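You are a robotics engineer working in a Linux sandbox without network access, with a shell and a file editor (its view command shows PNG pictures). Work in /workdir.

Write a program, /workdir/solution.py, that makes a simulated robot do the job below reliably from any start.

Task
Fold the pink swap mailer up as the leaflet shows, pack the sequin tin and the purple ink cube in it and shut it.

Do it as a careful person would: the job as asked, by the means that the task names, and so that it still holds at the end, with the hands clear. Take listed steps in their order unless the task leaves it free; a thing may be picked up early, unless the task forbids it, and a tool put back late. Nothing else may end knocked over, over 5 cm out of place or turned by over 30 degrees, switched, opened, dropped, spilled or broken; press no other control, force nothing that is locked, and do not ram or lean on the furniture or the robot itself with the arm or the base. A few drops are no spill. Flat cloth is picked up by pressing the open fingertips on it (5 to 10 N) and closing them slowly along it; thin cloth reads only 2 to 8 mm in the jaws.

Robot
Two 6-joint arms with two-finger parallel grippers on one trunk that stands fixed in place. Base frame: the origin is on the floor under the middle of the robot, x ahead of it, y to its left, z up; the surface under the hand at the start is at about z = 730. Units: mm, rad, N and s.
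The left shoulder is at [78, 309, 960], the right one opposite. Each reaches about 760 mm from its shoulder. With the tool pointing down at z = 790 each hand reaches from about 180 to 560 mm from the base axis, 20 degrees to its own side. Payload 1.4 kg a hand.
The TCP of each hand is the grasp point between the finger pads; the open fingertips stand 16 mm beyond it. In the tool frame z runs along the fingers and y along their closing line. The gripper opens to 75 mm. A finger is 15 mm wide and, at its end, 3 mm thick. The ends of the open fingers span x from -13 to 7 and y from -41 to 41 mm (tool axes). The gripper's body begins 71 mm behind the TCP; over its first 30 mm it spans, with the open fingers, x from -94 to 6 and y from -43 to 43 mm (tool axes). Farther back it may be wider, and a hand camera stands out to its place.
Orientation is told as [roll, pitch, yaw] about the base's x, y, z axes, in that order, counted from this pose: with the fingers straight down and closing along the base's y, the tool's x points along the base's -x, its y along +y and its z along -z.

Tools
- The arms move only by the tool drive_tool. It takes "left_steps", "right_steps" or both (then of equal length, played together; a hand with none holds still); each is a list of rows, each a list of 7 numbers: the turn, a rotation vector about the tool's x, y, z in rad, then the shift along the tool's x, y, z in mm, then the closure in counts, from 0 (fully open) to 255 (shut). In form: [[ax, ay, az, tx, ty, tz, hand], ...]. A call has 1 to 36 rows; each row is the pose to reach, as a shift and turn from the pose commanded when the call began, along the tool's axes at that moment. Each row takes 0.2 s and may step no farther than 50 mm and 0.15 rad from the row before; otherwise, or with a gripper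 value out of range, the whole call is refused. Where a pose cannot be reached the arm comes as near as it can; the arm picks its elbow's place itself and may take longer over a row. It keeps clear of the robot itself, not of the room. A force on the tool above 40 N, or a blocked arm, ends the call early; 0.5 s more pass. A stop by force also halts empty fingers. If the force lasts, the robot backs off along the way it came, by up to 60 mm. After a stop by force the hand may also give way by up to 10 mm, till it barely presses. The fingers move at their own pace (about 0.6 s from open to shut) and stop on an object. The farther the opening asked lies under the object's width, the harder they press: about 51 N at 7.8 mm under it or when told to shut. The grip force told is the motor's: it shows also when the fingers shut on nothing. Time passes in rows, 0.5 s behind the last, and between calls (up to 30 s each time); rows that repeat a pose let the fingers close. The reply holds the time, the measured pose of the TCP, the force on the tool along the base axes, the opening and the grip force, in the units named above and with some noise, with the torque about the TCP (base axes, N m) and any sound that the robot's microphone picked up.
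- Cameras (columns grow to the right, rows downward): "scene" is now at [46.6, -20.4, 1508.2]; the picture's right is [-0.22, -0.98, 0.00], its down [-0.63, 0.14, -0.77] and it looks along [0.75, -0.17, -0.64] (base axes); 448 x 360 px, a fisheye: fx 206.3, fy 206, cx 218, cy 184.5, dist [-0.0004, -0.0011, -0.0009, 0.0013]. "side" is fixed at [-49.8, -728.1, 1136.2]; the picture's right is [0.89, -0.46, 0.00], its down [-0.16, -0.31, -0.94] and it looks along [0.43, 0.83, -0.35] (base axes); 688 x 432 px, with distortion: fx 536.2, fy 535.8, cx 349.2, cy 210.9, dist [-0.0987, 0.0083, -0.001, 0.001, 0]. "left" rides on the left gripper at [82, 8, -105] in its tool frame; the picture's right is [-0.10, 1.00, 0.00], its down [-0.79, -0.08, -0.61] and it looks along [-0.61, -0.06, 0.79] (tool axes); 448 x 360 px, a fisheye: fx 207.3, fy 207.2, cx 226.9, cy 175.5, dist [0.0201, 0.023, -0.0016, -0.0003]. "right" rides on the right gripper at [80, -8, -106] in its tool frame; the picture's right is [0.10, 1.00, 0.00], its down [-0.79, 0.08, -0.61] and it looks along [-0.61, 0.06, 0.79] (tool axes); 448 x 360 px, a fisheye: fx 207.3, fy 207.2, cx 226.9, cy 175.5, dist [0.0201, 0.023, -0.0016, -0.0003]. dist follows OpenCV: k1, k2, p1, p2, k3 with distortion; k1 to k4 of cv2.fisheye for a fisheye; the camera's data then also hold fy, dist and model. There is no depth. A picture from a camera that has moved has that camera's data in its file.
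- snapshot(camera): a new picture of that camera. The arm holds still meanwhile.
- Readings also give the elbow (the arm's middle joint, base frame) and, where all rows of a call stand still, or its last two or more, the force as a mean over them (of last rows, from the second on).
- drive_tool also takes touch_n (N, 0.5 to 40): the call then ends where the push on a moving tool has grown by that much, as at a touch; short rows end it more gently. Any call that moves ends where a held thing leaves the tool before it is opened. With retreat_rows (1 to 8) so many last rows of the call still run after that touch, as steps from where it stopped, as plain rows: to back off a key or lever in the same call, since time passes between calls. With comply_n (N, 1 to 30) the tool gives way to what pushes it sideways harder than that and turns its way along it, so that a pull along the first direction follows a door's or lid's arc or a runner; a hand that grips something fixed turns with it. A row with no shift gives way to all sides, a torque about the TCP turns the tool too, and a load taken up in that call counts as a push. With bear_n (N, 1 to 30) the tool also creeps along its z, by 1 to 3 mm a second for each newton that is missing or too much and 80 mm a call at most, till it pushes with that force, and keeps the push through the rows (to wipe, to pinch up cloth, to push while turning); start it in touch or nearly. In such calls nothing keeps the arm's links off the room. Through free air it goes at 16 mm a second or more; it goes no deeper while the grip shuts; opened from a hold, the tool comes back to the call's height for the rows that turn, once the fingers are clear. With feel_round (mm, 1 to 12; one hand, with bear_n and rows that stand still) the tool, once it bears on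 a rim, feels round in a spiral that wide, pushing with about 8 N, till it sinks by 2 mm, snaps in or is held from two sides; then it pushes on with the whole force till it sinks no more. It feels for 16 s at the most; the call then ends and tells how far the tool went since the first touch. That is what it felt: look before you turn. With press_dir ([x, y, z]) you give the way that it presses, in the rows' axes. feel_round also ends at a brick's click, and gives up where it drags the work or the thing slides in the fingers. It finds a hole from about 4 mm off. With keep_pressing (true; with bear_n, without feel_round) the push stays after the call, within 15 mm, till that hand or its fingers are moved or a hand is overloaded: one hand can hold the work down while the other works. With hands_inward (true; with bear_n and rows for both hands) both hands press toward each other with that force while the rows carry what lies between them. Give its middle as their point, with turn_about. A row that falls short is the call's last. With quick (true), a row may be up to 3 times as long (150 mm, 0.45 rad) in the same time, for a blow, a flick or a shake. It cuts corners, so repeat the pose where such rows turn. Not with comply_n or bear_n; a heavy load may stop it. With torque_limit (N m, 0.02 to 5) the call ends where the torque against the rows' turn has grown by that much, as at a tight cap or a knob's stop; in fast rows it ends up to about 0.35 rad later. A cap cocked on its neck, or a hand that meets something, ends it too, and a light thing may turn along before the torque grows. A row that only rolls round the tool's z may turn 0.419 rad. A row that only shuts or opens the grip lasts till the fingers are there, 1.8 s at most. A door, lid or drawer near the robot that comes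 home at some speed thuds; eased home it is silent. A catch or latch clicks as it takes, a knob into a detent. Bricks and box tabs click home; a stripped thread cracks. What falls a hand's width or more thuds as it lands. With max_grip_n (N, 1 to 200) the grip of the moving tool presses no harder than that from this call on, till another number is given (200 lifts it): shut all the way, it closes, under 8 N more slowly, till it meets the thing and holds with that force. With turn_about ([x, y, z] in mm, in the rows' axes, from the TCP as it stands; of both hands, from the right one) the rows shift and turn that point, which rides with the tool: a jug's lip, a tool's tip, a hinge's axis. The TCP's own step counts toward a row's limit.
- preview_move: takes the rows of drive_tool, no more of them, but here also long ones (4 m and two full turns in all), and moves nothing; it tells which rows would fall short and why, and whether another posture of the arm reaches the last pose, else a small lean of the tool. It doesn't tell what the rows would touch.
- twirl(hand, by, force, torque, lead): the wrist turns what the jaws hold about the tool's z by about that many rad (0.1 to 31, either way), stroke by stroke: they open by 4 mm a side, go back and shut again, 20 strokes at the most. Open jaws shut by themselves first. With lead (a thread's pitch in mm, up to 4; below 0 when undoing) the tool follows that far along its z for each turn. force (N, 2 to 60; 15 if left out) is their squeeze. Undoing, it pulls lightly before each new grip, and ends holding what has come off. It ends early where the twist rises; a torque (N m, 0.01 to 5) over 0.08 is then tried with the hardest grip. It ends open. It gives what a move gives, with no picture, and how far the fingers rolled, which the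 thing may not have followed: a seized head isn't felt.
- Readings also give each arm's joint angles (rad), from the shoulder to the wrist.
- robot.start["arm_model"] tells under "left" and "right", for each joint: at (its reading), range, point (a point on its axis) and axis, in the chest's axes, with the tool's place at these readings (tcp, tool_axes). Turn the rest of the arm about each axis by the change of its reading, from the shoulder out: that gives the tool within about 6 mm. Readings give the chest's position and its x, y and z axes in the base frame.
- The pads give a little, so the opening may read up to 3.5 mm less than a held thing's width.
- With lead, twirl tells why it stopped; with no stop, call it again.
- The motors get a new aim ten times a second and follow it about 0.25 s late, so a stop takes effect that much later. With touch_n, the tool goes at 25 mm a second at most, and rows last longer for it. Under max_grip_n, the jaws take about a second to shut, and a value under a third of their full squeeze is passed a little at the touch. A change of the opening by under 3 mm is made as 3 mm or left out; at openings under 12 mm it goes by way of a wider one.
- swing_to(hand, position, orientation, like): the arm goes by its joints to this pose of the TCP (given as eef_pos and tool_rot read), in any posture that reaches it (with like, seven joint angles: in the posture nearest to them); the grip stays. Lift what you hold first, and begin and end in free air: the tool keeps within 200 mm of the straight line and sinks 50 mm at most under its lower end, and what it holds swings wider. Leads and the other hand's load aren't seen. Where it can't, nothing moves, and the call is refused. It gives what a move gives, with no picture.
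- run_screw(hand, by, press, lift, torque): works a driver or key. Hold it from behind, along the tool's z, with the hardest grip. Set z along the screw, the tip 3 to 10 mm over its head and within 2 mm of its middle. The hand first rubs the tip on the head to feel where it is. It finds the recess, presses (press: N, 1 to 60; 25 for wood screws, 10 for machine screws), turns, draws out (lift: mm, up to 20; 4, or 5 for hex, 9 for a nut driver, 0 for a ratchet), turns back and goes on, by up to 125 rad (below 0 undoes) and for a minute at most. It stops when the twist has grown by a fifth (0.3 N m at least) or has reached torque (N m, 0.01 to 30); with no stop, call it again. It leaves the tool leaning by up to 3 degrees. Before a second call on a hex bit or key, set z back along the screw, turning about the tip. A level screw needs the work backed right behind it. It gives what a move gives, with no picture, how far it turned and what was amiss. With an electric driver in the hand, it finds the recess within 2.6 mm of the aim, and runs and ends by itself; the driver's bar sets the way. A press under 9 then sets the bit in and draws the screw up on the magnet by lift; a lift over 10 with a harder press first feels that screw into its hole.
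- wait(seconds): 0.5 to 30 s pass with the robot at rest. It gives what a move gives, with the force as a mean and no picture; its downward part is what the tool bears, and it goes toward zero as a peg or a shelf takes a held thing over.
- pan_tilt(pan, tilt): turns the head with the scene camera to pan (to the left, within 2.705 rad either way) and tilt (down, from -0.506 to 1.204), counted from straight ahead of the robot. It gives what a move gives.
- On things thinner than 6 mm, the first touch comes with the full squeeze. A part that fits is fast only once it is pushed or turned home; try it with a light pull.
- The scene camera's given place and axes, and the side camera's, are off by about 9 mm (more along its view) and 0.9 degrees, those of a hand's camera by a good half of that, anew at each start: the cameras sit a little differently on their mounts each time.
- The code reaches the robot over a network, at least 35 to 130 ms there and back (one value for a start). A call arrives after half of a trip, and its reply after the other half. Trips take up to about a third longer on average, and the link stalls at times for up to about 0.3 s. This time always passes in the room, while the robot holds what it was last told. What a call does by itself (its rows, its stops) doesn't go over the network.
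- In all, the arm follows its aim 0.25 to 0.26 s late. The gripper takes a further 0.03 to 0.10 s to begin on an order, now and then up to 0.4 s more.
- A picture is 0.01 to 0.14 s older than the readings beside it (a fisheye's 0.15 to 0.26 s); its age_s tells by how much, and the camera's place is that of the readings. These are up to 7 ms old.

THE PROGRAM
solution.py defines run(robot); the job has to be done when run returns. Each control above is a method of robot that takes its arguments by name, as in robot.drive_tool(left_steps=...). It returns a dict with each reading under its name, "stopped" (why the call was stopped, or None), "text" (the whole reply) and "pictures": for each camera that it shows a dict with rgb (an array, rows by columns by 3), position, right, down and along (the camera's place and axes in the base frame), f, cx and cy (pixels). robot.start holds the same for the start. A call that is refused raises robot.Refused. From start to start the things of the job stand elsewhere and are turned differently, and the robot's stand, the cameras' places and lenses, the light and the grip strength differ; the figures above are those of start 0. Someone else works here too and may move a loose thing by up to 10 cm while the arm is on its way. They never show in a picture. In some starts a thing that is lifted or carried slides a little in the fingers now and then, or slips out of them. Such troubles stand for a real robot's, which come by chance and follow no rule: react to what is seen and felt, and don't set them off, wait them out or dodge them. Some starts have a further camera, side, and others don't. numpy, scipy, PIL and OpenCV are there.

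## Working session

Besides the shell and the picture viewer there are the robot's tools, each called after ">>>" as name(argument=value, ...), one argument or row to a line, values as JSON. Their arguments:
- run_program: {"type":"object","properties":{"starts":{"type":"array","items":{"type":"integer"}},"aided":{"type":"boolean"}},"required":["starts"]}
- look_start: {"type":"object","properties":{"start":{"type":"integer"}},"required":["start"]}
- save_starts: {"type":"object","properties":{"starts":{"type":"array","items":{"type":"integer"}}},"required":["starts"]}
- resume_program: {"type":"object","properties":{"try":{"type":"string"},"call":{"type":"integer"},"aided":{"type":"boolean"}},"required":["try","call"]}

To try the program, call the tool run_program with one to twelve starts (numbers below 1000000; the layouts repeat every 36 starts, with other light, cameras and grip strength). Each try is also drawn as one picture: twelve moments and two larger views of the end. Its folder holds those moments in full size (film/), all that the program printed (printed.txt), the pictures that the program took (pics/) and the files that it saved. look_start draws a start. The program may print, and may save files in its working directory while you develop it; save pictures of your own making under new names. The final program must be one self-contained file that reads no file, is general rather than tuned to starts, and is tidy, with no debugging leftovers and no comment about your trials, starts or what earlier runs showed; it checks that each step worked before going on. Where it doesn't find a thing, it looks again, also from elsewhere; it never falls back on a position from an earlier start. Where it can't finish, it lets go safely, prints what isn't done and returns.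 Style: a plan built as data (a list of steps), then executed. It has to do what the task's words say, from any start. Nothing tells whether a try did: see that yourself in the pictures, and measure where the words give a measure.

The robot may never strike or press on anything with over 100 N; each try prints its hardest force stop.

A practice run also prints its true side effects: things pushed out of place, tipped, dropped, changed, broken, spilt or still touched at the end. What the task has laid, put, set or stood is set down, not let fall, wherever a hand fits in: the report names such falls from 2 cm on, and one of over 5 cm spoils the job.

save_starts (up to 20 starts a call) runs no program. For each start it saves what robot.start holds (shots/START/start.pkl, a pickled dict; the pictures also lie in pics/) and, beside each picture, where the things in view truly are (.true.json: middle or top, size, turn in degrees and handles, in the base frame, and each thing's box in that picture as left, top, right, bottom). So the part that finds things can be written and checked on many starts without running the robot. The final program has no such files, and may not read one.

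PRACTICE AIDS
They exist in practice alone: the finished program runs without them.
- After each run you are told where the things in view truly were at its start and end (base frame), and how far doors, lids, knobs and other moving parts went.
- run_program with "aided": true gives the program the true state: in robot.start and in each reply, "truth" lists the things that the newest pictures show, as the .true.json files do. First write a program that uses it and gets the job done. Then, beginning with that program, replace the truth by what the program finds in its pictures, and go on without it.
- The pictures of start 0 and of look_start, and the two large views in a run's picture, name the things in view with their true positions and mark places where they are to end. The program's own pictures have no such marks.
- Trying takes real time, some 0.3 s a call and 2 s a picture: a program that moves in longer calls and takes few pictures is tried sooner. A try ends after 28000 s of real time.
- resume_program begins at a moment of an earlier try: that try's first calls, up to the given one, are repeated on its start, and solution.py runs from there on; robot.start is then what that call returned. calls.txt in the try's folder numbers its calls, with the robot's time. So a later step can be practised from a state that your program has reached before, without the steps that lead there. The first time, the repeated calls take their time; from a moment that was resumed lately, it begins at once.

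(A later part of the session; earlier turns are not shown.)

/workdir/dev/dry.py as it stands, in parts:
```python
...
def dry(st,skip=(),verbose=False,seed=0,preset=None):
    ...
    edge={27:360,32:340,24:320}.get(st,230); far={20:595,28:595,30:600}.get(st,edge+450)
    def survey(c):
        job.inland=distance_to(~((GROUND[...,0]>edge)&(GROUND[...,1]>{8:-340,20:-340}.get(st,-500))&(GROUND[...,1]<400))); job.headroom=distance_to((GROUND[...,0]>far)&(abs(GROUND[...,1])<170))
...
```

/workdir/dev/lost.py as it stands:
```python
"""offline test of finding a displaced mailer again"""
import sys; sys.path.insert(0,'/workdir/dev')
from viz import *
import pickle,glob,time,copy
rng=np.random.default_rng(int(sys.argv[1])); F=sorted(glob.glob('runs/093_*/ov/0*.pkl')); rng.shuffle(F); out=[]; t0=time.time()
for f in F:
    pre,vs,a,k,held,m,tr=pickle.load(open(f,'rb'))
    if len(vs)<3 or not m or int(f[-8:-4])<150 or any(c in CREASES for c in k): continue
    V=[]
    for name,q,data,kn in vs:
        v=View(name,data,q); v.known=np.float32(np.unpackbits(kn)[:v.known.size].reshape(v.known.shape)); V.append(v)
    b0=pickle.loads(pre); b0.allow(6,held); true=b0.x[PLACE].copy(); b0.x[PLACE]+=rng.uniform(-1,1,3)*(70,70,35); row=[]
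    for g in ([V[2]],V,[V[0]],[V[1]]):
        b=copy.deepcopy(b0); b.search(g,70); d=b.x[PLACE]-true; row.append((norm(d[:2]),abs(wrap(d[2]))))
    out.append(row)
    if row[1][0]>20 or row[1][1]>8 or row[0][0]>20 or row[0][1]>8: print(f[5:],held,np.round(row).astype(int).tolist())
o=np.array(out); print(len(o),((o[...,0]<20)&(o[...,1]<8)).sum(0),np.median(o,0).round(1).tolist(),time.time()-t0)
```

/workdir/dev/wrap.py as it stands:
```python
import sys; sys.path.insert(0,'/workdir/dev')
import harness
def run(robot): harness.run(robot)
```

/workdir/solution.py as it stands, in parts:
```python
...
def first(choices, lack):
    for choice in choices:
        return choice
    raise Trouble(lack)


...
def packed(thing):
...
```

View /tmp/b.png

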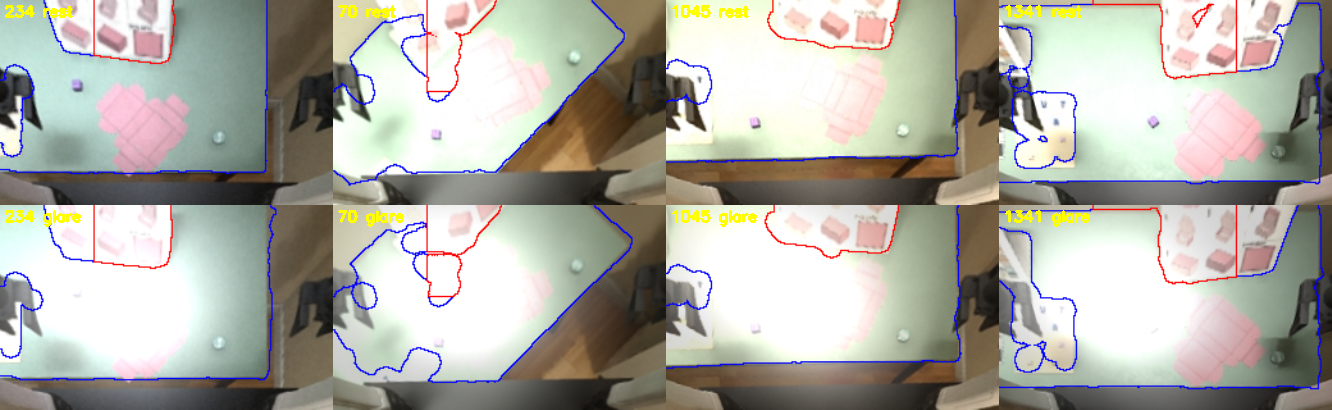

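```bash
cd /workdir && sed -i 's/def survey(c):/def survey(c=0):/' dev/dry.py && (python3 dev/dry.py "range(0,18)" 1 q > /tmp/d1 2>&1 & python3 dev/dry.py "range(18,36)" 1 q > /tmp/d2 2>&1; wait); cat /tmp/d1 /tmp/d2 | cut -c1-90 | tail -40 | tr '\n' ';'; cp dev/wrap.py solution.py
```

```text
(no output)
```

>>> run_program(
  starts=[1045,2010,2063,2042,2092,2039,2001,2062,2073,1304],
  aided=true,
)

```text
start 1045: the program ran to its end; ended at 918 s after 495 calls; force stops 0; side effects: none; picture: runs/100_start1045/film.png
truly, at the start (base frame, mm): pink swap mailer middle [507.0, -92.0, 731.0], turned -25.0 degrees; sequin tin middle [376.0, -281.0, 739.0], turned -133.0 degrees; pink swap mailer inside top [509.0, -88.0, 732.0], turned -25.0 degrees; purple ink cube middle [418.0, 294.0, 739.0], turned -170.0 degrees; pink swap mailer left front ear middle [385.0, -116.0, 731.0], turned to -0.0 degrees (shut 90.0, open 0.0); pink swap mailer front wall middle [475.0, -160.0, 731.0], turned to 0.0 degrees (shut 90.0, open 0.0); pink swap mailer left outer wall middle [412.0, -47.0, 731.0], turned to -0.0 degrees (shut 90.0, open 0.0); pink swap mailer left wall top middle [388.0, -36.0, 731.0], turned to -0.0 degrees (shut 90.0, open 0.0); pink swap mailer left inner wall middle [365.0, -25.0, 731.0], turned to -0.0 degrees (shut 90.0, open 0.0); pink swap mailer right front ear middle [566.0, -201.0, 731.0], turned to -0.0 degrees (shut 90.0, open 0.0); pink swap mailer left back ear middle [447.0, 17.0, 731.0], turned to 0.0 degrees (shut 90.0, open 0.0); pink swap mailer right outer wall middle [602.0, -137.0, 731.0], turned to -0.0 degrees (shut 90.0, open 0.0); pink swap mailer back wall middle [539.0, -24.0, 731.0], turned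 to -0.0 degrees (shut 90.0, open 0.0); pink swap mailer right wall top middle [626.0, -148.0, 731.0], turned to -0.0 degrees (shut 90.0, open 0.0); pink swap mailer left lid wing middle [490.0, 83.0, 731.0], turned to 0.0 degrees (shut 90.0, open 0.0); pink swap mailer right inner wall middle [649.0, -159.0, 731.0], turned to -0.0 degrees (shut 90.0, open 0.0)
truly, at the end (base frame, mm): pink swap mailer middle [427.0, -3.0, 731.0], turned -95.0 degrees; sequin tin middle [419.0, -31.0, 741.0], turned -142.0 degrees; pink swap mailer inside top [431.0, -3.0, 732.0], turned -95.0 degrees; purple ink cube middle [424.0, 22.0, 741.0], turned 174.0 degrees; teal pennant middle [382.0, 535.0, 738.0], turned -90.0 degrees; purple pennant middle [452.0, 510.0, 738.0], turned -90.0 degrees; yellow pennant middle [452.0, 585.0, 738.0], turned -90.0 degrees; pink pennant middle [382.0, 635.0, 738.0], turned -90.0 degrees; letter r sticker middle [522.0, 535.0, 738.0], turned -90.0 degrees; beige release board middle [487.0, 582.0, 732.0], turned -90.0 degrees; letter t sticker middle [592.0, 510.0, 738.0], turned -90.0 degrees; letter c sticker middle [522.0, 635.0, 738.0], turned -90.0 degrees; pink swap mailer left wall top middle [433.0, 76.0, 779.0], turned to 88.0 degrees (shut 90.0, open 0.0); pink swap mailer left front ear middle [404.0, 78.0, 754.0], turned to 89.4 degrees (shut 90.0, open 0.0); pink swap mailer right wall top middle [420.0, -81.0, 779.0], turned to 88.3 degrees (shut 90.0, open 0.0); pink swap mailer left outer wall middle [433.0, 78.0, 755.0], turned to 89.4 degrees (shut 90.0, open 0.0)
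truly, parts that move: pink swap mailer left front ear turns from 90 (shut) to 0 (open) degrees: -0 at the start, -0 to 154.2 on the way, 89.4 at the end; pink swap mailer front wall turns from 90 (shut) to 0 (open) degrees: 0 at the start, 0 to 90.9 on the way, 89 at the end; pink swap mailer left outer wall turns from 90 (shut) to 0 (open) degrees: -0 at the start, -0 to 90.3 on the way, 89.4 at the end; pink swap mailer left wall top turns from 90 (shut) to 0 (open) degrees: -0 at the start, -0 to 101.2 on the way, 88 at the end; pink swap mailer left inner wall turns from 90 (shut) to 0 (open) degrees: -0 at the start, -0 to 107.2 on the way, 91.1 at the end; pink swap mailer right front ear turns from 90 (shut) to 0 (open) degrees: -0 at the start, -0.4 to 157.8 on the way, 89.4 at the end; pink swap mailer left back ear turns from 90 (shut) to 0 (open) degrees: 0 at the start, -60 to 145.7 on the way, 89.4 at the end; pink swap mailer right outer wall turns from 90 (shut) to 0 (open) degrees: -0 at the start, -0 to 90.5 on the way, 89.4 at the end

start 2010: the program ran to its end; ended at 986 s after 525 calls; force stops 0; side effects: none; picture: runs/100_start2010/film.png
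truly, at the start (base frame, mm): pink swap mailer middle [407.0, 107.0, 731.0], turned 179.0 degrees; sequin tin middle [422.0, -187.0, 739.0], turned -19.0 degrees; pink swap mailer inside top [407.0, 103.0, 732.0], turned 179.0 degrees; purple ink cube middle [591.0, 332.0, 739.0], turned -96.0 degrees; pink swap mailer right lid wing middle [315.0, -42.0, 731.0], turned to 0.0 degrees (shut 90.0, open 0.0); teal pennant middle [332.0, 535.0, 738.0], turned -90.0 degrees; pink pennant middle [332.0, 635.0, 738.0], turned -90.0 degrees; pink swap mailer right back ear middle [306.0, 35.0, 731.0], turned to 0.0 degrees (shut 90.0, open 0.0); yellow pennant middle [402.0, 585.0, 738.0], turned -90.0 degrees; pink swap mailer lid middle [405.0, -42.0, 731.0], turned to -0.0 degrees (shut 90.0, open 0.0); purple pennant middle [402.0, 510.0, 738.0], turned -90.0 degrees; pink swap mailer tuck flap middle [403.0, -113.0, 731.0], turned to -0.0 degrees (shut 90.0, open 0.0); beige release board middle [437.0, 582.0, 732.0], turned -90.0 degrees; pink swap mailer back wall middle [406.0, 32.0, 731.0], turned to -0.0 degrees (shut 90.0, open 0.0); pink swap mailer right wall top middle [276.0, 109.0, 731.0], turned to -0.0 degrees (shut 90.0, open 0.0); pink swap mailer right outer wall middle [302.0, 109.0, 731.0], turned to -0.0 degrees (shut 90.0, open 0.0)
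truly, at the end (base frame, mm): pink swap mailer middle [429.0, 11.0, 731.0], turned -92.0 degrees; sequin tin middle [422.0, -15.0, 741.0], turned -40.0 degrees; pink swap mailer inside top [433.0, 11.0, 732.0], turned -92.0 degrees; purple ink cube middle [425.0, 35.0, 741.0], turned -92.0 degrees; teal pennant middle [332.0, 535.0, 738.0], turned -90.0 degrees; purple pennant middle [402.0, 510.0, 738.0], turned -90.0 degrees; yellow pennant middle [402.0, 585.0, 738.0], turned -90.0 degrees; letter r sticker middle [472.0, 535.0, 738.0], turned -90.0 degrees; beige release board middle [437.0, 582.0, 732.0], turned -90.0 degrees; pink pennant middle [332.0, 635.0, 738.0], turned -90.0 degrees; letter t sticker middle [542.0, 510.0, 738.0], turned -90.0 degrees; letter c sticker middle [472.0, 635.0, 738.0], turned -90.0 degrees; letter u sticker middle [542.0, 585.0, 738.0], turned -90.0 degrees; pink swap mailer left wall top middle [431.0, 89.0, 779.0], turned to 88.4 degrees (shut 90.0, open 0.0); pink swap mailer left front ear middle [402.0, 90.0, 754.0], turned to 89.4 degrees (shut 90.0, open 0.0); pink swap mailer right wall top middle [426.0, -68.0, 779.0], turned to 89.0 degrees (shut 90.0, open 0.0)
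truly, parts that move: pink swap mailer right lid wing turns from 90 (shut) to 0 (open) degrees: 0 at the start, 0 to 162.5 on the way, 95 at the end; pink swap mailer right back ear turns from 90 (shut) to 0 (open) degrees: 0 at the start, -57.7 to 147.7 on the way, 89.4 at the end; pink swap mailer lid turns from 90 (shut) to 0 (open) degrees: -0 at the start, -37.1 to 90.9 on the way, 90.9 at the end; pink swap mailer tuck flap turns from 90 (shut) to 0 (open) degrees: -0 at the start, -10.3 to 121.5 on the way, 88.6 at the end; pink swap mailer back wall turns from 90 (shut) to 0 (open) degrees: -0 at the start, -0.1 to 157.1 on the way, 91.5 at the end; pink swap mailer right wall top turns from 90 (shut) to 0 (open) degrees: -0 at the start, -0 to 103.3 on the way, 89 at the end; pink swap mailer right outer wall turns from 90 (shut) to 0 (open) degrees: -0 at the start, -0 to 90.5 on the way, 89.4 at the end; pink swap mailer right inner wall turns from 90 (shut) to 0 (open) degrees: -0 at the start, -0 to 106.8 on the way, 90.2 at the end

start 2063: the program ran to its end; ended at 981 s after 504 calls; force stops 0; side effects: none; picture: runs/100_start2063/film.png
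truly, at the start (base frame, mm): pink swap mailer middle [296.0, -14.0, 731.0], turned -94.0 degrees; sequin tin middle [311.0, -447.0, 739.0], turned -111.0 degrees; pink swap mailer inside top [300.0, -15.0, 732.0], turned -94.0 degrees; purple ink cube middle [434.0, 153.0, 739.0], turned -171.0 degrees; teal pennant middle [282.0, 485.0, 738.0], turned -90.0 degrees; purple pennant middle [352.0, 460.0, 738.0], turned -90.0 degrees; pink swap mailer right inner wall middle [285.0, -171.0, 731.0], turned to -0.0 degrees (shut 90.0, open 0.0); pink swap mailer right wall top middle [287.0, -145.0, 731.0], turned to -0.0 degrees (shut 90.0, open 0.0); pink swap mailer right back ear middle [362.0, -119.0, 731.0], turned to 0.0 degrees (shut 90.0, open 0.0); pink swap mailer right outer wall middle [289.0, -119.0, 731.0], turned to -0.0 degrees (shut 90.0, open 0.0); yellow pennant middle [352.0, 535.0, 738.0], turned -90.0 degrees; letter r sticker middle [422.0, 485.0, 738.0], turned -90.0 degrees; pink swap mailer right lid wing middle [440.0, -115.0, 731.0], turned to 0.0 degrees (shut 90.0, open 0.0); beige release board middle [387.0, 532.0, 732.0], turned -90.0 degrees; pink pennant middle [282.0, 585.0, 738.0], turned -90.0 degrees; pink swap mailer right front ear middle [216.0, -109.0, 731.0], turned to -0.0 degrees (shut 90.0, open 0.0)
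truly, at the end (base frame, mm): pink swap mailer middle [425.0, 17.0, 731.0], turned -92.0 degrees; sequin tin middle [421.0, -12.0, 741.0], turned -64.0 degrees; pink swap mailer inside top [429.0, 17.0, 732.0], turned -92.0 degrees; purple ink cube middle [423.0, 38.0, 741.0], turned 177.0 degrees; purple pennant middle [352.0, 460.0, 738.0], turned -90.0 degrees; teal pennant middle [282.0, 485.0, 738.0], turned -90.0 degrees; yellow pennant middle [352.0, 535.0, 738.0], turned -90.0 degrees; letter r sticker middle [422.0, 485.0, 738.0], turned -90.0 degrees; beige release board middle [387.0, 532.0, 732.0], turned -90.0 degrees; pink pennant middle [282.0, 585.0, 738.0], turned -90.0 degrees; letter t sticker middle [492.0, 460.0, 738.0], turned -90.0 degrees; letter c sticker middle [422.0, 585.0, 738.0], turned -90.0 degrees; letter u sticker middle [492.0, 535.0, 738.0], turned -90.0 degrees; pink swap mailer left wall top middle [428.0, 96.0, 779.0], turned to 88.3 degrees (shut 90.0, open 0.0); pink swap mailer left front ear middle [398.0, 97.0, 754.0], turned to 89.4 degrees (shut 90.0, open 0.0); pink swap mailer left outer wall middle [428.0, 98.0, 755.0], turned to 89.4 degrees (shut 90.0, open 0.0)
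truly, parts that move: pink swap mailer right inner wall turns from 90 (shut) to 0 (open) degrees: -0 at the start, -0 to 109.2 on the way, 91 at the end; pink swap mailer right wall top turns from 90 (shut) to 0 (open) degrees: -0 at the start, -0 to 103.4 on the way, 88.1 at the end; pink swap mailer right back ear turns from 90 (shut) to 0 (open) degrees: 0 at the start, -56.2 to 148.6 on the way, 89.4 at the end; pink swap mailer right outer wall turns from 90 (shut) to 0 (open) degrees: -0 at the start, -0 to 90.5 on the way, 89.4 at the end; pink swap mailer right lid wing turns from 90 (shut) to 0 (open) degrees: 0 at the start, 0 to 165.6 on the way, 97.1 at the end; pink swap mailer right front ear turns from 90 (shut) to 0 (open) degrees: -0 at the start, -0 to 154.1 on the way, 89.4 at the end; pink swap mailer left inner wall turns from 90 (shut) to 0 (open) degrees: -0 at the start, -0.1 to 107.1 on the way, 90.8 at the end; pink swap mailer back wall turns from 90 (shut) to 0 (open) degrees: -0 at the start, -0.1 to 157.9 on the way, 91.4 at the end

start 2042: the program ran to its end; ended at 959 s after 516 calls; force stops 0; side effects: none; picture: runs/100_start2042/film.png
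truly, at the start (base frame, mm): pink swap mailer middle [462.0, -137.0, 731.0], turned -116.0 degrees; sequin tin middle [380.0, -430.0, 739.0], turned 127.0 degrees; pink swap mailer inside top [465.0, -139.0, 732.0], turned -116.0 degrees; purple ink cube middle [427.0, 117.0, 739.0], turned 5.0 degrees; purple pennant middle [402.0, 410.0, 738.0], turned -90.0 degrees; teal pennant middle [332.0, 435.0, 738.0], turned -90.0 degrees; yellow pennant middle [402.0, 485.0, 738.0], turned -90.0 degrees; beige release board middle [437.0, 482.0, 732.0], turned -90.0 degrees; letter r sticker middle [472.0, 435.0, 738.0], turned -90.0 degrees; pink swap mailer right inner wall middle [393.0, -279.0, 731.0], turned to -0.0 degrees (shut 90.0, open 0.0); pink pennant middle [332.0, 535.0, 738.0], turned -90.0 degrees; pink swap mailer right wall top middle [404.0, -255.0, 731.0], turned to -0.0 degrees (shut 90.0, open 0.0); letter c sticker middle [472.0, 535.0, 738.0], turned -90.0 degrees; pink swap mailer right outer wall middle [416.0, -232.0, 731.0], turned to -0.0 degrees (shut 90.0, open 0.0); letter t sticker middle [542.0, 410.0, 738.0], turned -90.0 degrees; letter u sticker middle [542.0, 485.0, 738.0], turned -90.0 degrees
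truly, at the end (base frame, mm): pink swap mailer middle [420.0, 6.0, 731.0], turned -96.0 degrees; sequin tin middle [411.0, -22.0, 741.0], turned 139.0 degrees; pink swap mailer inside top [424.0, 5.0, 732.0], turned -96.0 degrees; purple ink cube middle [418.0, 30.0, 741.0], turned -6.0 degrees; teal pennant middle [332.0, 435.0, 738.0], turned -90.0 degrees; purple pennant middle [402.0, 410.0, 738.0], turned -90.0 degrees; yellow pennant middle [402.0, 485.0, 738.0], turned -90.0 degrees; pink pennant middle [332.0, 535.0, 738.0], turned -90.0 degrees; beige release board middle [437.0, 482.0, 732.0], turned -90.0 degrees; letter r sticker middle [472.0, 435.0, 738.0], turned -90.0 degrees; letter c sticker middle [472.0, 535.0, 738.0], turned -90.0 degrees; letter t sticker middle [542.0, 410.0, 738.0], turned -90.0 degrees; letter u sticker middle [542.0, 485.0, 738.0], turned -90.0 degrees; pink swap mailer left front ear middle [399.0, 87.0, 754.0], turned to 89.4 degrees (shut 90.0, open 0.0); pink swap mailer left wall top middle [428.0, 84.0, 779.0], turned to 88.9 degrees (shut 90.0, open 0.0); pink swap mailer right wall top middle [411.0, -73.0, 779.0], turned to 88.7 degrees (shut 90.0, open 0.0)
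truly, parts that move: pink swap mailer right inner wall turns from 90 (shut) to 0 (open) degrees: -0 at the start, -0 to 107.5 on the way, 90.4 at the end; pink swap mailer right wall top turns from 90 (shut) to 0 (open) degrees: -0 at the start, -0 to 103.3 on the way, 88.7 at the end; pink swap mailer right outer wall turns from 90 (shut) to 0 (open) degrees: -0 at the start, -0 to 90.5 on the way, 89.4 at the end; pink swap mailer right back ear turns from 90 (shut) to 0 (open) degrees: 0 at the start, -57.1 to 148.3 on the way, 89.4 at the end; pink swap mailer right front ear turns from 90 (shut) to 0 (open) degrees: -0 at the start, -0 to 155.9 on the way, 89.4 at the end; pink swap mailer front wall turns from 90 (shut) to 0 (open) degrees: 0 at the start, 0 to 90.6 on the way, 89.1 at the end; pink swap mailer left front ear turns from 90 (shut) to 0 (open) degrees: -0 at the start, -0 to 155.3 on the way, 89.4 at the end; pink swap mailer left outer wall turns from 90 (shut) to 0 (open) degrees: -0 at the start, -0 to 90.5 on the way, 89.4 at the end

start 2092: the program ran to its end; ended at 997 s after 522 calls; force stops 0; side effects: none; picture: runs/100_start2092/film.png
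truly, at the start (base frame, mm): pink swap mailer middle [432.0, -82.0, 731.0], turned -164.0 degrees; sequin tin middle [594.0, -280.0, 739.0], turned 173.0 degrees; pink swap mailer inside top [433.0, -86.0, 732.0], turned -164.0 degrees; purple ink cube middle [531.0, 227.0, 739.0], turned 149.0 degrees; pink pennant middle [382.0, 535.0, 738.0], turned -90.0 degrees; teal pennant middle [382.0, 435.0, 738.0], turned -90.0 degrees; yellow pennant middle [452.0, 485.0, 738.0], turned -90.0 degrees; purple pennant middle [452.0, 410.0, 738.0], turned -90.0 degrees; beige release board middle [487.0, 482.0, 732.0], turned -90.0 degrees; letter c sticker middle [522.0, 535.0, 738.0], turned -90.0 degrees; letter r sticker middle [522.0, 435.0, 738.0], turned -90.0 degrees; letter u sticker middle [592.0, 485.0, 738.0], turned -90.0 degrees; letter t sticker middle [592.0, 410.0, 738.0], turned -90.0 degrees; layout page middle [482.0, 750.0, 731.0], turned -90.0 degrees; pink swap mailer right lid wing middle [387.0, -251.0, 731.0], turned to 0.0 degrees (shut 90.0, open 0.0); pink swap mailer tuck flap middle [492.0, -293.0, 731.0], turned to -0.0 degrees (shut 90.0, open 0.0)
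truly, at the end (base frame, mm): pink swap mailer middle [428.0, 7.0, 731.0], turned -93.0 degrees; sequin tin middle [421.0, -20.0, 741.0], turned 168.0 degrees; pink swap mailer inside top [432.0, 7.0, 732.0], turned -93.0 degrees; purple ink cube middle [445.0, 29.0, 741.0], turned 174.0 degrees; teal pennant middle [382.0, 435.0, 738.0], turned -90.0 degrees; purple pennant middle [452.0, 410.0, 738.0], turned -90.0 degrees; pink pennant middle [382.0, 535.0, 738.0], turned -90.0 degrees; yellow pennant middle [452.0, 485.0, 738.0], turned -90.0 degrees; beige release board middle [487.0, 482.0, 732.0], turned -90.0 degrees; letter r sticker middle [522.0, 435.0, 738.0], turned -90.0 degrees; letter c sticker middle [522.0, 535.0, 738.0], turned -90.0 degrees; letter t sticker middle [592.0, 410.0, 738.0], turned -90.0 degrees; letter u sticker middle [592.0, 485.0, 738.0], turned -90.0 degrees; pink swap mailer left wall top middle [432.0, 86.0, 779.0], turned to 89.0 degrees (shut 90.0, open 0.0); pink swap mailer left front ear middle [402.0, 87.0, 754.0], turned to 89.4 degrees (shut 90.0, open 0.0); pink swap mailer left outer wall middle [432.0, 88.0, 755.0], turned to 89.4 degrees (shut 90.0, open 0.0)
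truly, parts that move: pink swap mailer right lid wing turns from 90 (shut) to 0 (open) degrees: 0 at the start, 0 to 163.8 on the way, 95.8 at the end; pink swap mailer tuck flap turns from 90 (shut) to 0 (open) degrees: -0 at the start, -11 to 121.3 on the way, 88.6 at the end; pink swap mailer right back ear turns from 90 (shut) to 0 (open) degrees: 0 at the start, -58.3 to 146.1 on the way, 89.4 at the end; pink swap mailer lid turns from 90 (shut) to 0 (open) degrees: -0 at the start, -35.6 to 90.9 on the way, 90.9 at the end; pink swap mailer right inner wall turns from 90 (shut) to 0 (open) degrees: -0 at the start, -0 to 107.6 on the way, 91.2 at the end; pink swap mailer right outer wall turns from 90 (shut) to 0 (open) degrees: -0 at the start, -0 to 90.5 on the way, 89.4 at the end; pink swap mailer right wall top turns from 90 (shut) to 0 (open) degrees: -0 at the start, -0 to 103.3 on the way, 87.9 at the end; pink swap mailer right front ear turns from 90 (shut) to 0 (open) degrees: -0 at the start, -0 to 154.3 on the way, 89.4 at the end

start 2039: the program ran to its end; ended at 963 s after 520 calls; force stops 0; side effects: none; picture: runs/100_start2039/film.png
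truly, at the start (base frame, mm): pink swap mailer middle [477.0, -35.0, 731.0], turned -21.0 degrees; sequin tin middle [533.0, -250.0, 739.0], turned 145.0 degrees; pink swap mailer inside top [479.0, -32.0, 732.0], turned -21.0 degrees; purple ink cube middle [419.0, 236.0, 739.0], turned 174.0 degrees; teal pennant middle [382.0, 585.0, 738.0], turned -90.0 degrees; purple pennant middle [452.0, 560.0, 738.0], turned -90.0 degrees; yellow pennant middle [452.0, 635.0, 738.0], turned -90.0 degrees; pink pennant middle [382.0, 685.0, 738.0], turned -90.0 degrees; letter r sticker middle [522.0, 585.0, 738.0], turned -90.0 degrees; beige release board middle [487.0, 632.0, 732.0], turned -90.0 degrees; letter t sticker middle [592.0, 560.0, 738.0], turned -90.0 degrees; letter c sticker middle [522.0, 685.0, 738.0], turned -90.0 degrees; pink swap mailer left lid wing middle [448.0, 138.0, 731.0], turned to 0.0 degrees (shut 90.0, open 0.0)
truly, at the end (base frame, mm): pink swap mailer middle [427.0, 6.0, 731.0], turned -92.0 degrees; sequin tin middle [418.0, -20.0, 741.0], turned 130.0 degrees; pink swap mailer inside top [431.0, 5.0, 732.0], turned -92.0 degrees; purple ink cube middle [422.0, 31.0, 741.0], turned 178.0 degrees; teal pennant middle [382.0, 585.0, 738.0], turned -90.0 degrees; purple pennant middle [452.0, 560.0, 738.0], turned -90.0 degrees; yellow pennant middle [452.0, 635.0, 738.0], turned -90.0 degrees; letter r sticker middle [522.0, 585.0, 738.0], turned -90.0 degrees; pink pennant middle [382.0, 685.0, 738.0], turned -90.0 degrees; beige release board middle [487.0, 632.0, 732.0], turned -90.0 degrees; pink swap mailer left wall top middle [430.0, 84.0, 779.0], turned to 87.8 degrees (shut 90.0, open 0.0); pink swap mailer left front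 ear middle [401.0, 85.0, 754.0], turned to 89.4 degrees (shut 90.0, open 0.0); pink swap mailer left outer wall middle [430.0, 87.0, 755.0], turned to 89.4 degrees (shut 90.0, open 0.0); letter t sticker middle [592.0, 560.0, 738.0], turned -90.0 degrees; pink swap mailer right wall top middle [423.0, -73.0, 779.0], turned to 87.6 degrees (shut 90.0, open 0.0); pink swap mailer left inner wall middle [430.0, 81.0, 756.0], turned to 91.3 degrees (shut 90.0, open 0.0)
truly, parts that move: pink swap mailer left lid wing turns from 90 (shut) to 0 (open) degrees: 0 at the start, 0 to 161.9 on the way, 94.6 at the end; pink swap mailer front wall turns from 90 (shut) to 0 (open) degrees: 0 at the start, 0 to 91.6 on the way, 89.1 at the end; pink swap mailer left front ear turns from 90 (shut) to 0 (open) degrees: -0 at the start, -0 to 155.4 on the way, 89.4 at the end; pink swap mailer right front ear turns from 90 (shut) to 0 (open) degrees: -0 at the start, -0 to 154.3 on the way, 89.4 at the end; pink swap mailer tuck flap turns from 90 (shut) to 0 (open) degrees: -0 at the start, -12 to 121.8 on the way, 88.5 at the end; pink swap mailer left back ear turns from 90 (shut) to 0 (open) degrees: 0 at the start, -30.4 to 146.2 on the way, 89.4 at the end; pink swap mailer left outer wall turns from 90 (shut) to 0 (open) degrees: -0 at the start, -0 to 90.5 on the way, 89.4 at the end; pink swap mailer left wall top turns from 90 (shut) to 0 (open) degrees: -0 at the start, -0 to 101.3 on the way, 87.8 at the end
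321 roll the right side wall over and lock it: it did not come out as it should

start 2001: the program ran to its end; ended at 1042 s after 529 calls; force stops 0; side effects: none; picture: runs/100_start2001/film.png
truly, at the start (base frame, mm): pink swap mailer middle [360.0, -2.0, 731.0], turned -112.0 degrees; sequin tin middle [254.0, -206.0, 739.0], turned 147.0 degrees; pink swap mailer inside top [363.0, -3.0, 732.0], turned -112.0 degrees; purple ink cube middle [271.0, 240.0, 739.0], turned -63.0 degrees; pink swap mailer right back ear middle [390.0, -122.0, 731.0], turned to 0.0 degrees (shut 90.0, open 0.0); pink swap mailer left front ear middle [329.0, 119.0, 731.0], turned to -0.0 degrees (shut 90.0, open 0.0); pink swap mailer left inner wall middle [419.0, 144.0, 731.0], turned to -0.0 degrees (shut 90.0, open 0.0); pink swap mailer left wall top middle [409.0, 120.0, 731.0], turned to -0.0 degrees (shut 90.0, open 0.0); pink swap mailer right inner wall middle [301.0, -147.0, 731.0], turned to -0.0 degrees (shut 90.0, open 0.0); pink swap mailer right wall top middle [310.0, -123.0, 731.0], turned to -0.0 degrees (shut 90.0, open 0.0); pink swap mailer left outer wall middle [399.0, 96.0, 731.0], turned to -0.0 degrees (shut 90.0, open 0.0); pink swap mailer right outer wall middle [320.0, -99.0, 731.0], turned to -0.0 degrees (shut 90.0, open 0.0); pink swap mailer right lid wing middle [466.0, -142.0, 731.0], turned to 0.0 degrees (shut 90.0, open 0.0); pink swap mailer left back ear middle [465.0, 64.0, 731.0], turned to 0.0 degrees (shut 90.0, open 0.0); pink swap mailer right front ear middle [254.0, -67.0, 731.0], turned to -0.0 degrees (shut 90.0, open 0.0); pink swap mailer back wall middle [429.0, -30.0, 731.0], turned to -0.0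 degrees (shut 90.0, open 0.0)
truly, at the end (base frame, mm): pink swap mailer middle [423.0, 5.0, 731.0], turned -92.0 degrees; sequin tin middle [414.0, -20.0, 741.0], turned 65.0 degrees; pink swap mailer inside top [427.0, 4.0, 732.0], turned -92.0 degrees; purple ink cube middle [420.0, 31.0, 741.0], turned 178.0 degrees; purple pennant middle [352.0, 510.0, 738.0], turned -90.0 degrees; teal pennant middle [282.0, 535.0, 738.0], turned -90.0 degrees; letter r sticker middle [422.0, 535.0, 738.0], turned -90.0 degrees; yellow pennant middle [352.0, 585.0, 738.0], turned -90.0 degrees; beige release board middle [387.0, 582.0, 732.0], turned -90.0 degrees; letter t sticker middle [492.0, 510.0, 738.0], turned -90.0 degrees; pink pennant middle [282.0, 635.0, 738.0], turned -90.0 degrees; letter c sticker middle [422.0, 635.0, 738.0], turned -90.0 degrees; letter u sticker middle [492.0, 585.0, 738.0], turned -90.0 degrees; pink swap mailer left wall top middle [426.0, 83.0, 779.0], turned to 88.2 degrees (shut 90.0, open 0.0); pink swap mailer left front ear middle [396.0, 84.0, 754.0], turned to 89.4 degrees (shut 90.0, open 0.0); pink swap mailer left outer wall middle [426.0, 86.0, 755.0], turned to 89.4 degrees (shut 90.0, open 0.0)
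truly, parts that move: pink swap mailer right back ear turns from 90 (shut) to 0 (open) degrees: 0 at the start, -56.9 to 147.4 on the way, 89.4 at the end; pink swap mailer left front ear turns from 90 (shut) to 0 (open) degrees: -0 at the start, -0 to 156.1 on the way, 89.4 at the end; pink swap mailer left inner wall turns from 90 (shut) to 0 (open) degrees: -0 at the start, -0.1 to 105.2 on the way, 90.9 at the end; pink swap mailer left wall top turns from 90 (shut) to 0 (open) degrees: -0 at the start, -0.2 to 103.1 on the way, 88.2 at the end; pink swap mailer right inner wall turns from 90 (shut) to 0 (open) degrees: -0 at the start, -0 to 108.2 on the way, 90.9 at the end; pink swap mailer right wall top turns from 90 (shut) to 0 (open) degrees: -0 at the start, -0 to 103.3 on the way, 88.3 at the end; pink swap mailer left outer wall turns from 90 (shut) to 0 (open) degrees: -0 at the start, -0 to 90.5 on the way, 89.4 at the end; pink swap mailer right outer wall turns from 90 (shut) to 0 (open) degrees: -0 at the start, -0 to 90.5 on the way, 89.4 at the end

start 2062: the program ran to its end; ended at 988 s after 522 calls; force stops 0; side effects: none; picture: runs/100_start2062/film.png
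truly, at the start (base frame, mm): pink swap mailer middle [479.0, 41.0, 731.0], turned -123.0 degrees; sequin tin middle [473.0, -222.0, 739.0], turned 29.0 degrees; pink swap mailer inside top [483.0, 39.0, 732.0], turned -123.0 degrees; purple ink cube middle [463.0, 285.0, 739.0], turned 143.0 degrees; pink swap mailer left front ear middle [472.0, 165.0, 731.0], turned to -0.0 degrees (shut 90.0, open 0.0); pink swap mailer front wall middle [417.0, 82.0, 731.0], turned to 0.0 degrees (shut 90.0, open 0.0); pink swap mailer right front ear middle [363.0, -3.0, 731.0], turned to -0.0 degrees (shut 90.0, open 0.0); pink swap mailer left outer wall middle [537.0, 129.0, 731.0], turned to -0.0 degrees (shut 90.0, open 0.0); pink swap mailer left wall top middle [551.0, 151.0, 731.0], turned to -0.0 degrees (shut 90.0, open 0.0); pink swap mailer left inner wall middle [565.0, 173.0, 731.0], turned to -0.0 degrees (shut 90.0, open 0.0); pink swap mailer right outer wall middle [422.0, -47.0, 731.0], turned to -0.0 degrees (shut 90.0, open 0.0); pink swap mailer left back ear middle [595.0, 85.0, 731.0], turned to 0.0 degrees (shut 90.0, open 0.0); pink swap mailer right wall top middle [408.0, -69.0, 731.0], turned to -0.0 degrees (shut 90.0, open 0.0); pink swap mailer back wall middle [542.0, 0.0, 731.0], turned to -0.0 degrees (shut 90.0, open 0.0); pink swap mailer right inner wall middle [394.0, -90.0, 731.0], turned to -0.0 degrees (shut 90.0, open 0.0); pink swap mailer right back ear middle [486.0, -83.0, 731.0], turned to 0.0 degrees (shut 90.0, open 0.0)
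truly, at the end (base frame, mm): pink swap mailer middle [419.0, 6.0, 731.0], turned -94.0 degrees; sequin tin middle [411.0, -19.0, 741.0], turned 17.0 degrees; pink swap mailer inside top [423.0, 5.0, 732.0], turned -94.0 degrees; purple ink cube middle [419.0, 31.0, 741.0], turned 173.0 degrees; teal pennant middle [382.0, 635.0, 738.0], turned -90.0 degrees; purple pennant middle [452.0, 610.0, 738.0], turned -90.0 degrees; pink swap mailer left wall top middle [425.0, 84.0, 779.0], turned to 89.0 degrees (shut 90.0, open 0.0); pink swap mailer left front ear middle [395.0, 86.0, 754.0], turned to 89.4 degrees (shut 90.0, open 0.0); yellow pennant middle [452.0, 685.0, 738.0], turned -90.0 degrees; letter r sticker middle [522.0, 635.0, 738.0], turned -90.0 degrees; pink swap mailer left outer wall middle [425.0, 87.0, 755.0], turned to 89.4 degrees (shut 90.0, open 0.0); pink swap mailer right wall top middle [414.0, -73.0, 779.0], turned to 88.3 degrees (shut 90.0, open 0.0); pink swap mailer left inner wall middle [424.0, 81.0, 756.0], turned to 90.1 degrees (shut 90.0, open 0.0); pink swap mailer left lid wing middle [423.0, 77.0, 759.0], turned to 94.6 degrees (shut 90.0, open 0.0); pink swap mailer right front ear middle [384.0, -71.0, 754.0], turned to 89.4 degrees (shut 90.0, open 0.0); pink swap mailer right outer wall middle [414.0, -75.0, 755.0], turned to 89.4 degrees (shut 90.0, open 0.0)
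truly, parts that move: pink swap mailer left front ear turns from 90 (shut) to 0 (open) degrees: -0 at the start, -0 to 154.4 on the way, 89.4 at the end; pink swap mailer front wall turns from 90 (shut) to 0 (open) degrees: 0 at the start, 0 to 90.6 on the way, 89.1 at the end; pink swap mailer right front ear turns from 90 (shut) to 0 (open) degrees: -0 at the start, -0 to 159.5 on the way, 89.4 at the end; pink swap mailer left outer wall turns from 90 (shut) to 0 (open) degrees: -0 at the start, -0 to 90.5 on the way, 89.4 at the end; pink swap mailer left wall top turns from 90 (shut) to 0 (open) degrees: -0 at the start, -0.4 to 102.9 on the way, 89 at the end; pink swap mailer left inner wall turns from 90 (shut) to 0 (open) degrees: -0 at the start, -0.2 to 108 on the way, 90.1 at the end; pink swap mailer right outer wall turns from 90 (shut) to 0 (open) degrees: -0 at the start, -0 to 90.5 on the way, 89.4 at the end; pink swap mailer left back ear turns from 90 (shut) to 0 (open) degrees: 0 at the start, -59.1 to 145.6 on the way, 89.4 at the end

start 2073: the program ran to its end; ended at 1038 s after 529 calls; force stops 0; side effects: none; picture: runs/100_start2073/film.png
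truly, at the start (base frame, mm): pink swap mailer middle [360.0, -2.0, 731.0], turned -112.0 degrees; sequin tin middle [254.0, -206.0, 739.0], turned 147.0 degrees; pink swap mailer inside top [363.0, -3.0, 732.0], turned -112.0 degrees; purple ink cube middle [271.0, 240.0, 739.0], turned -63.0 degrees; pink swap mailer right back ear middle [390.0, -122.0, 731.0], turned to 0.0 degrees (shut 90.0, open 0.0); pink swap mailer right inner wall middle [301.0, -147.0, 731.0], turned to -0.0 degrees (shut 90.0, open 0.0); pink swap mailer right wall top middle [310.0, -123.0, 731.0], turned to -0.0 degrees (shut 90.0, open 0.0); pink swap mailer left front ear middle [329.0, 119.0, 731.0], turned to -0.0 degrees (shut 90.0, open 0.0); pink swap mailer left inner wall middle [419.0, 144.0, 731.0], turned to -0.0 degrees (shut 90.0, open 0.0); pink swap mailer right outer wall middle [320.0, -99.0, 731.0], turned to -0.0 degrees (shut 90.0, open 0.0); pink swap mailer left wall top middle [409.0, 120.0, 731.0], turned to -0.0 degrees (shut 90.0, open 0.0); pink swap mailer left outer wall middle [399.0, 96.0, 731.0], turned to -0.0 degrees (shut 90.0, open 0.0); pink swap mailer right lid wing middle [466.0, -142.0, 731.0], turned to 0.0 degrees (shut 90.0, open 0.0); pink swap mailer right front ear middle [254.0, -67.0, 731.0], turned to -0.0 degrees (shut 90.0, open 0.0); pink swap mailer back wall middle [429.0, -30.0, 731.0], turned to -0.0 degrees (shut 90.0, open 0.0); pink swap mailer left back ear middle [465.0, 64.0, 731.0], turned to 0.0 degrees (shut 90.0, open 0.0)
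truly, at the end (base frame, mm): pink swap mailer middle [424.0, 5.0, 731.0], turned -94.0 degrees; sequin tin middle [417.0, -23.0, 741.0], turned 62.0 degrees; pink swap mailer inside top [428.0, 5.0, 732.0], turned -94.0 degrees; purple ink cube middle [422.0, 27.0, 741.0], turned 176.0 degrees; purple pennant middle [352.0, 510.0, 738.0], turned -90.0 degrees; teal pennant middle [282.0, 535.0, 738.0], turned -90.0 degrees; letter r sticker middle [422.0, 535.0, 738.0], turned -90.0 degrees; yellow pennant middle [352.0, 585.0, 738.0], turned -90.0 degrees; beige release board middle [387.0, 582.0, 732.0], turned -90.0 degrees; letter t sticker middle [492.0, 510.0, 738.0], turned -90.0 degrees; pink pennant middle [282.0, 635.0, 738.0], turned -90.0 degrees; letter c sticker middle [422.0, 635.0, 738.0], turned -90.0 degrees; letter u sticker middle [492.0, 585.0, 738.0], turned -90.0 degrees; pink swap mailer left wall top middle [430.0, 84.0, 779.0], turned to 89.2 degrees (shut 90.0, open 0.0); pink swap mailer left front ear middle [400.0, 85.0, 754.0], turned to 89.4 degrees (shut 90.0, open 0.0); pink swap mailer right wall top middle [418.0, -74.0, 779.0], turned to 88.2 degrees (shut 90.0, open 0.0)
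truly, parts that move: pink swap mailer right back ear turns from 90 (shut) to 0 (open) degrees: 0 at the start, -58.3 to 146.4 on the way, 89.4 at the end; pink swap mailer right inner wall turns from 90 (shut) to 0 (open) degrees: -0 at the start, -0 to 104 on the way, 90.9 at the end; pink swap mailer right wall top turns from 90 (shut) to 0 (open) degrees: -0 at the start, -0 to 103.3 on the way, 88.2 at the end; pink swap mailer left front ear turns from 90 (shut) to 0 (open) degrees: -0 at the start, -0 to 156.7 on the way, 89.4 at the end; pink swap mailer left inner wall turns from 90 (shut) to 0 (open) degrees: -0 at the start, -0.7 to 107.9 on the way, 89.9 at the end; pink swap mailer right outer wall turns from 90 (shut) to 0 (open) degrees: -0 at the start, -0 to 90.5 on the way, 89.4 at the end; pink swap mailer left wall top turns from 90 (shut) to 0 (open) degrees: -0 at the start, -0.8 to 102.8 on the way, 89.2 at the end; pink swap mailer left outer wall turns from 90 (shut) to 0 (open) degrees: -0 at the start, -0 to 90.5 on the way, 89.4 at the end

start 1304: the program ran to its end; ended at 971 s after 510 calls; force stops 0; side effects: none; picture: runs/100_start1304/film.png
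truly, at the start (base frame, mm): pink swap mailer middle [347.0, 42.0, 731.0], turned -96.0 degrees; sequin tin middle [397.0, -184.0, 739.0], turned -117.0 degrees; pink swap mailer inside top [351.0, 42.0, 732.0], turned -96.0 degrees; purple ink cube middle [545.0, 195.0, 739.0], turned 31.0 degrees; teal pennant middle [332.0, 685.0, 738.0], turned -90.0 degrees; purple pennant middle [402.0, 660.0, 738.0], turned -90.0 degrees; yellow pennant middle [402.0, 735.0, 738.0], turned -90.0 degrees; letter r sticker middle [472.0, 685.0, 738.0], turned -90.0 degrees; beige release board middle [437.0, 732.0, 732.0], turned -90.0 degrees; pink pennant middle [332.0, 785.0, 738.0], turned -90.0 degrees; letter t sticker middle [542.0, 660.0, 738.0], turned -90.0 degrees; letter c sticker middle [472.0, 785.0, 738.0], turned -90.0 degrees; letter u sticker middle [542.0, 735.0, 738.0], turned -90.0 degrees; pink swap mailer left inner wall middle [363.0, 198.0, 731.0], turned to -0.0 degrees (shut 90.0, open 0.0); pink swap mailer left wall top middle [360.0, 173.0, 731.0], turned to -0.0 degrees (shut 90.0, open 0.0); pink swap mailer right inner wall middle [331.0, -114.0, 731.0], turned to -0.0 degrees (shut 90.0, open 0.0)
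truly, at the end (base frame, mm): pink swap mailer middle [415.0, 8.0, 731.0], turned -93.0 degrees; sequin tin middle [402.0, -14.0, 741.0], turned -138.0 degrees; pink swap mailer inside top [419.0, 8.0, 732.0], turned -93.0 degrees; purple ink cube middle [422.0, 34.0, 741.0], turned -3.0 degrees; purple pennant middle [402.0, 660.0, 738.0], turned -90.0 degrees; teal pennant middle [332.0, 685.0, 738.0], turned -90.0 degrees; pink swap mailer left wall top middle [418.0, 87.0, 779.0], turned to 89.3 degrees (shut 90.0, open 0.0); pink swap mailer left front ear middle [389.0, 88.0, 754.0], turned to 89.4 degrees (shut 90.0, open 0.0); pink swap mailer right wall top middle [411.0, -70.0, 779.0], turned to 88.0 degrees (shut 90.0, open 0.0); pink swap mailer left outer wall middle [419.0, 89.0, 755.0], turned to 89.4 degrees (shut 90.0, open 0.0); pink swap mailer left inner wall middle [418.0, 84.0, 756.0], turned to 89.8 degrees (shut 90.0, open 0.0); pink swap mailer left lid wing middle [417.0, 80.0, 759.0], turned to 93.1 degrees (shut 90.0, open 0.0); pink swap mailer right outer wall middle [411.0, -73.0, 755.0], turned to 89.4 degrees (shut 90.0, open 0.0); letter r sticker middle [472.0, 685.0, 738.0], turned -90.0 degrees; pink swap mailer right inner wall middle [411.0, -67.0, 756.0], turned to 91.1 degrees (shut 90.0, open 0.0); pink swap mailer right lid wing middle [410.0, -62.0, 760.0], turned to 97.8 degrees (shut 90.0, open 0.0)
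truly, parts that move: pink swap mailer left inner wall turns from 90 (shut) to 0 (open) degrees: -0 at the start, -0 to 107.6 on the way, 89.8 at the end; pink swap mailer left wall top turns from 90 (shut) to 0 (open) degrees: -0 at the start, -0.1 to 102.7 on the way, 89.3 at the end; pink swap mailer right inner wall turns from 90 (shut) to 0 (open) degrees: -0 at the start, -0 to 109.2 on the way, 91.1 at the end; pink swap mailer left front ear turns from 90 (shut) to 0 (open) degrees: -0 at the start, -0 to 156.1 on the way, 89.4 at the end; pink swap mailer left outer wall turns from 90 (shut) to 0 (open) degrees: -0 at the start, -0 to 90.5 on the way, 89.4 at the end; pink swap mailer left back ear turns from 90 (shut) to 0 (open) degrees: 0 at the start, -63.3 to 146.8 on the way, 89.4 at the end; pink swap mailer front wall turns from 90 (shut) to 0 (open) degrees: 0 at the start, 0 to 91.1 on the way, 89.1 at the end; pink swap mailer right wall top turns from 90 (shut) to 0 (open) degrees: -0 at the start, -0 to 103.3 on the way, 88 at the end
```

```bash
cd /workdir && cp dev/main.py dev/sol_100.py && cp dev/main.py solution.py; for d in runs/100_*; do echo "${d#runs/100_} $(grep ' look ' $d/log.txt | tail -1 | cut -d' ' -f4-| cut -c1-110)"; done; echo; grep -h '!' runs/100_*/log.txt | wc -l; awk '$1>=300 && $1<=340' runs/100_start2039/log.txt | cut -c1-150 | grep -v TIGHT
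```

```text
start1045 lrs [0.97] [423.   5. -94.] d [-3.6  7.6  1.2]  L=91 T=83 LW=94 RW=97 
start1304 lrs [0.99] [418.   6. -94.] d [ 3.3 -2.2 -0.8]  L=92 T=83 LW=92/93 RW=97/98 
start2001 lrs [0.97] [422.   6. -92.] d [-0.8  1.3  0.1]  L=92 T=84 LW=94 RW=97 
start2010 lrs [0.96] [417.   7. -92.] d [-11.8  -4.1  -0.2]  L=91 T=84 LW=95 RW=93 
start2039 lrs [0.94] [420.   8. -92.] d [-7.4  2.1 -0.2]  L=92 T=82 LW=93 RW=95 
start2042 lrs [0.96] [425.   6. -96.] d [ 5.1  0.2 -0.2]  L=92 T=84 LW=95 RW=96 
start2062 lrs [0.87] [419.   7. -94.] d [-0.4  0.9  0.2]  L=91 T=83 LW=93/95 RW=97 
start2063 lrs [0.96] [422.  12. -92.] d [-3.4 -5.3 -0.1]  L=91 T=84 LW=96 RW=97 
start2073 lrs [0.96] [424.   7. -94.] d [-0.3  2.2 -0.1]  L=91 T=85 LW=93 RW=95 
start2092 lrs [0.95] [420.   9. -93.] d [-8.2  1.6 -0.2]  L=91 T=82 LW=92 RW=94 

39
302 look bring_to_station:1459 lr [0.98] [423.  -2. -91.] d [-8.9 -0.3  0.1] tilt1 L=5/6 T=0/-1 RFE=85/86 RBE=85/82 
304 move roll_side:1524 l lag [0.8 3.  4.2] F [-0.2  1.  -0.3] g 1.6
305 move roll_side:1525 r lag [-0.2  1.6  0.9] F [ 0.7  0.9 -2. ] g 0.0
306 move roll_side:1526 l lag [-0.   1.5 -1.3] F [-1.8 -1.2  3. ] g 1.6 r lag [-1.1  0.5  2.8] F [ 1.7  0.7 -0.8] g 0.0
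307 move roll_side:1532 r lag [-1.6  1.6  2.3] F [ 1.8 -0.9  0.8] g 29.8
309 look roll_side:1533 r [0.94] [420.   1. -90.] d [-7.5  0.3  0.6]  L=4 T=-0 RFE=84/89 RBE=85/89 RO=89/89 RT=7/6 RI=5/6 
310 move roll_side:1536 r lag [-20.1 -15.6  -6.4] F [5.8 1.3 3.2] g 32.2
311 move roll_side:1538 r lag [-20.3 -15.  -25.1] F [ 6.6 -2.4 11. ] g 25.6
312 move roll_side:1541 r lag [ -4.8 -12.2 -14.6] F [ 1.5 -0.7  3.2] g 1.8
314 move roll_side:1543 r lag [-17.4   1.    3.9] F [ 1.3  1.2 12.4] g 1.8
315 move let_go:1026 r lag [-16.5  -0.5   1.3] F [1.8 1.8 0.8] g 1.8
317 move let_go:1031 r lag [-6.3 -2.3  1.9] F [-0.7  1.5 -0.1] g 23.6
321 look roll_side:1550 lrs [0.81] [424.   8. -89.] d [-9.3  2.1 -0.1]  L=3 T=1 RFE=88/90 RBE=85/90 RO=92/90 RT=10/20! RI=12/1! 
321 PRINT roll the right side wall over and lock it: it did not come out as it should
323 move roll_side:1532 r lag [-0.4  2.   0.7] F [ 0.2 -1.   1. ] g 30.0
325 look roll_side:1533 r [0.94] [424.   6. -89.] d [-8.1  1.4 -0.2]  L=3 T=2 RFE=84/89 RBE=84/89 RO=89/87 RT=13/23! RI=9/2! 
326 move roll_side:1536 r lag [2.  3.  1.2] F [ 0.4 -1.1  2. ] g 33.2
327 move roll_side:1538 r lag [-0.2 -1.7 -1.2] F [ 0.5 -0.4  1.4] g 26.2
328 move roll_side:1541 r lag [-0.8 -2.4 -1.6] F [ 0.6 -0.9  2.5] g 5.8
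330 HEARD click
330 move roll_side:1543 r lag [-2.   0.2  0.8] F [-0.4 -0.2 12.3] g 6.2
331 move let_go:1026 r lag [-1.1 -2.2 -1.7] F [-0.3 -0.6  0.5] g 6.2
333 move let_go:1031 r lag [ 0.  -1.   1.5] F [ 1.1 -0.4 -0.2] g 28.4
336 look roll_side:1548 lr [0.89] [423.   6. -89.] d [-8.6  1.1 -0.4]  L=3 T=2 
336 STEP 19 fold the right wing
337 move let_go:1026 l lag [ 0.1 -0.3 -1.5] F [ 0.2 -0.3  0.6] g 1.6
339 move let_go:1031 l lag [0.4 2.1 2.4] F [ 0.4  0.6 -1.1] g 23.6
```

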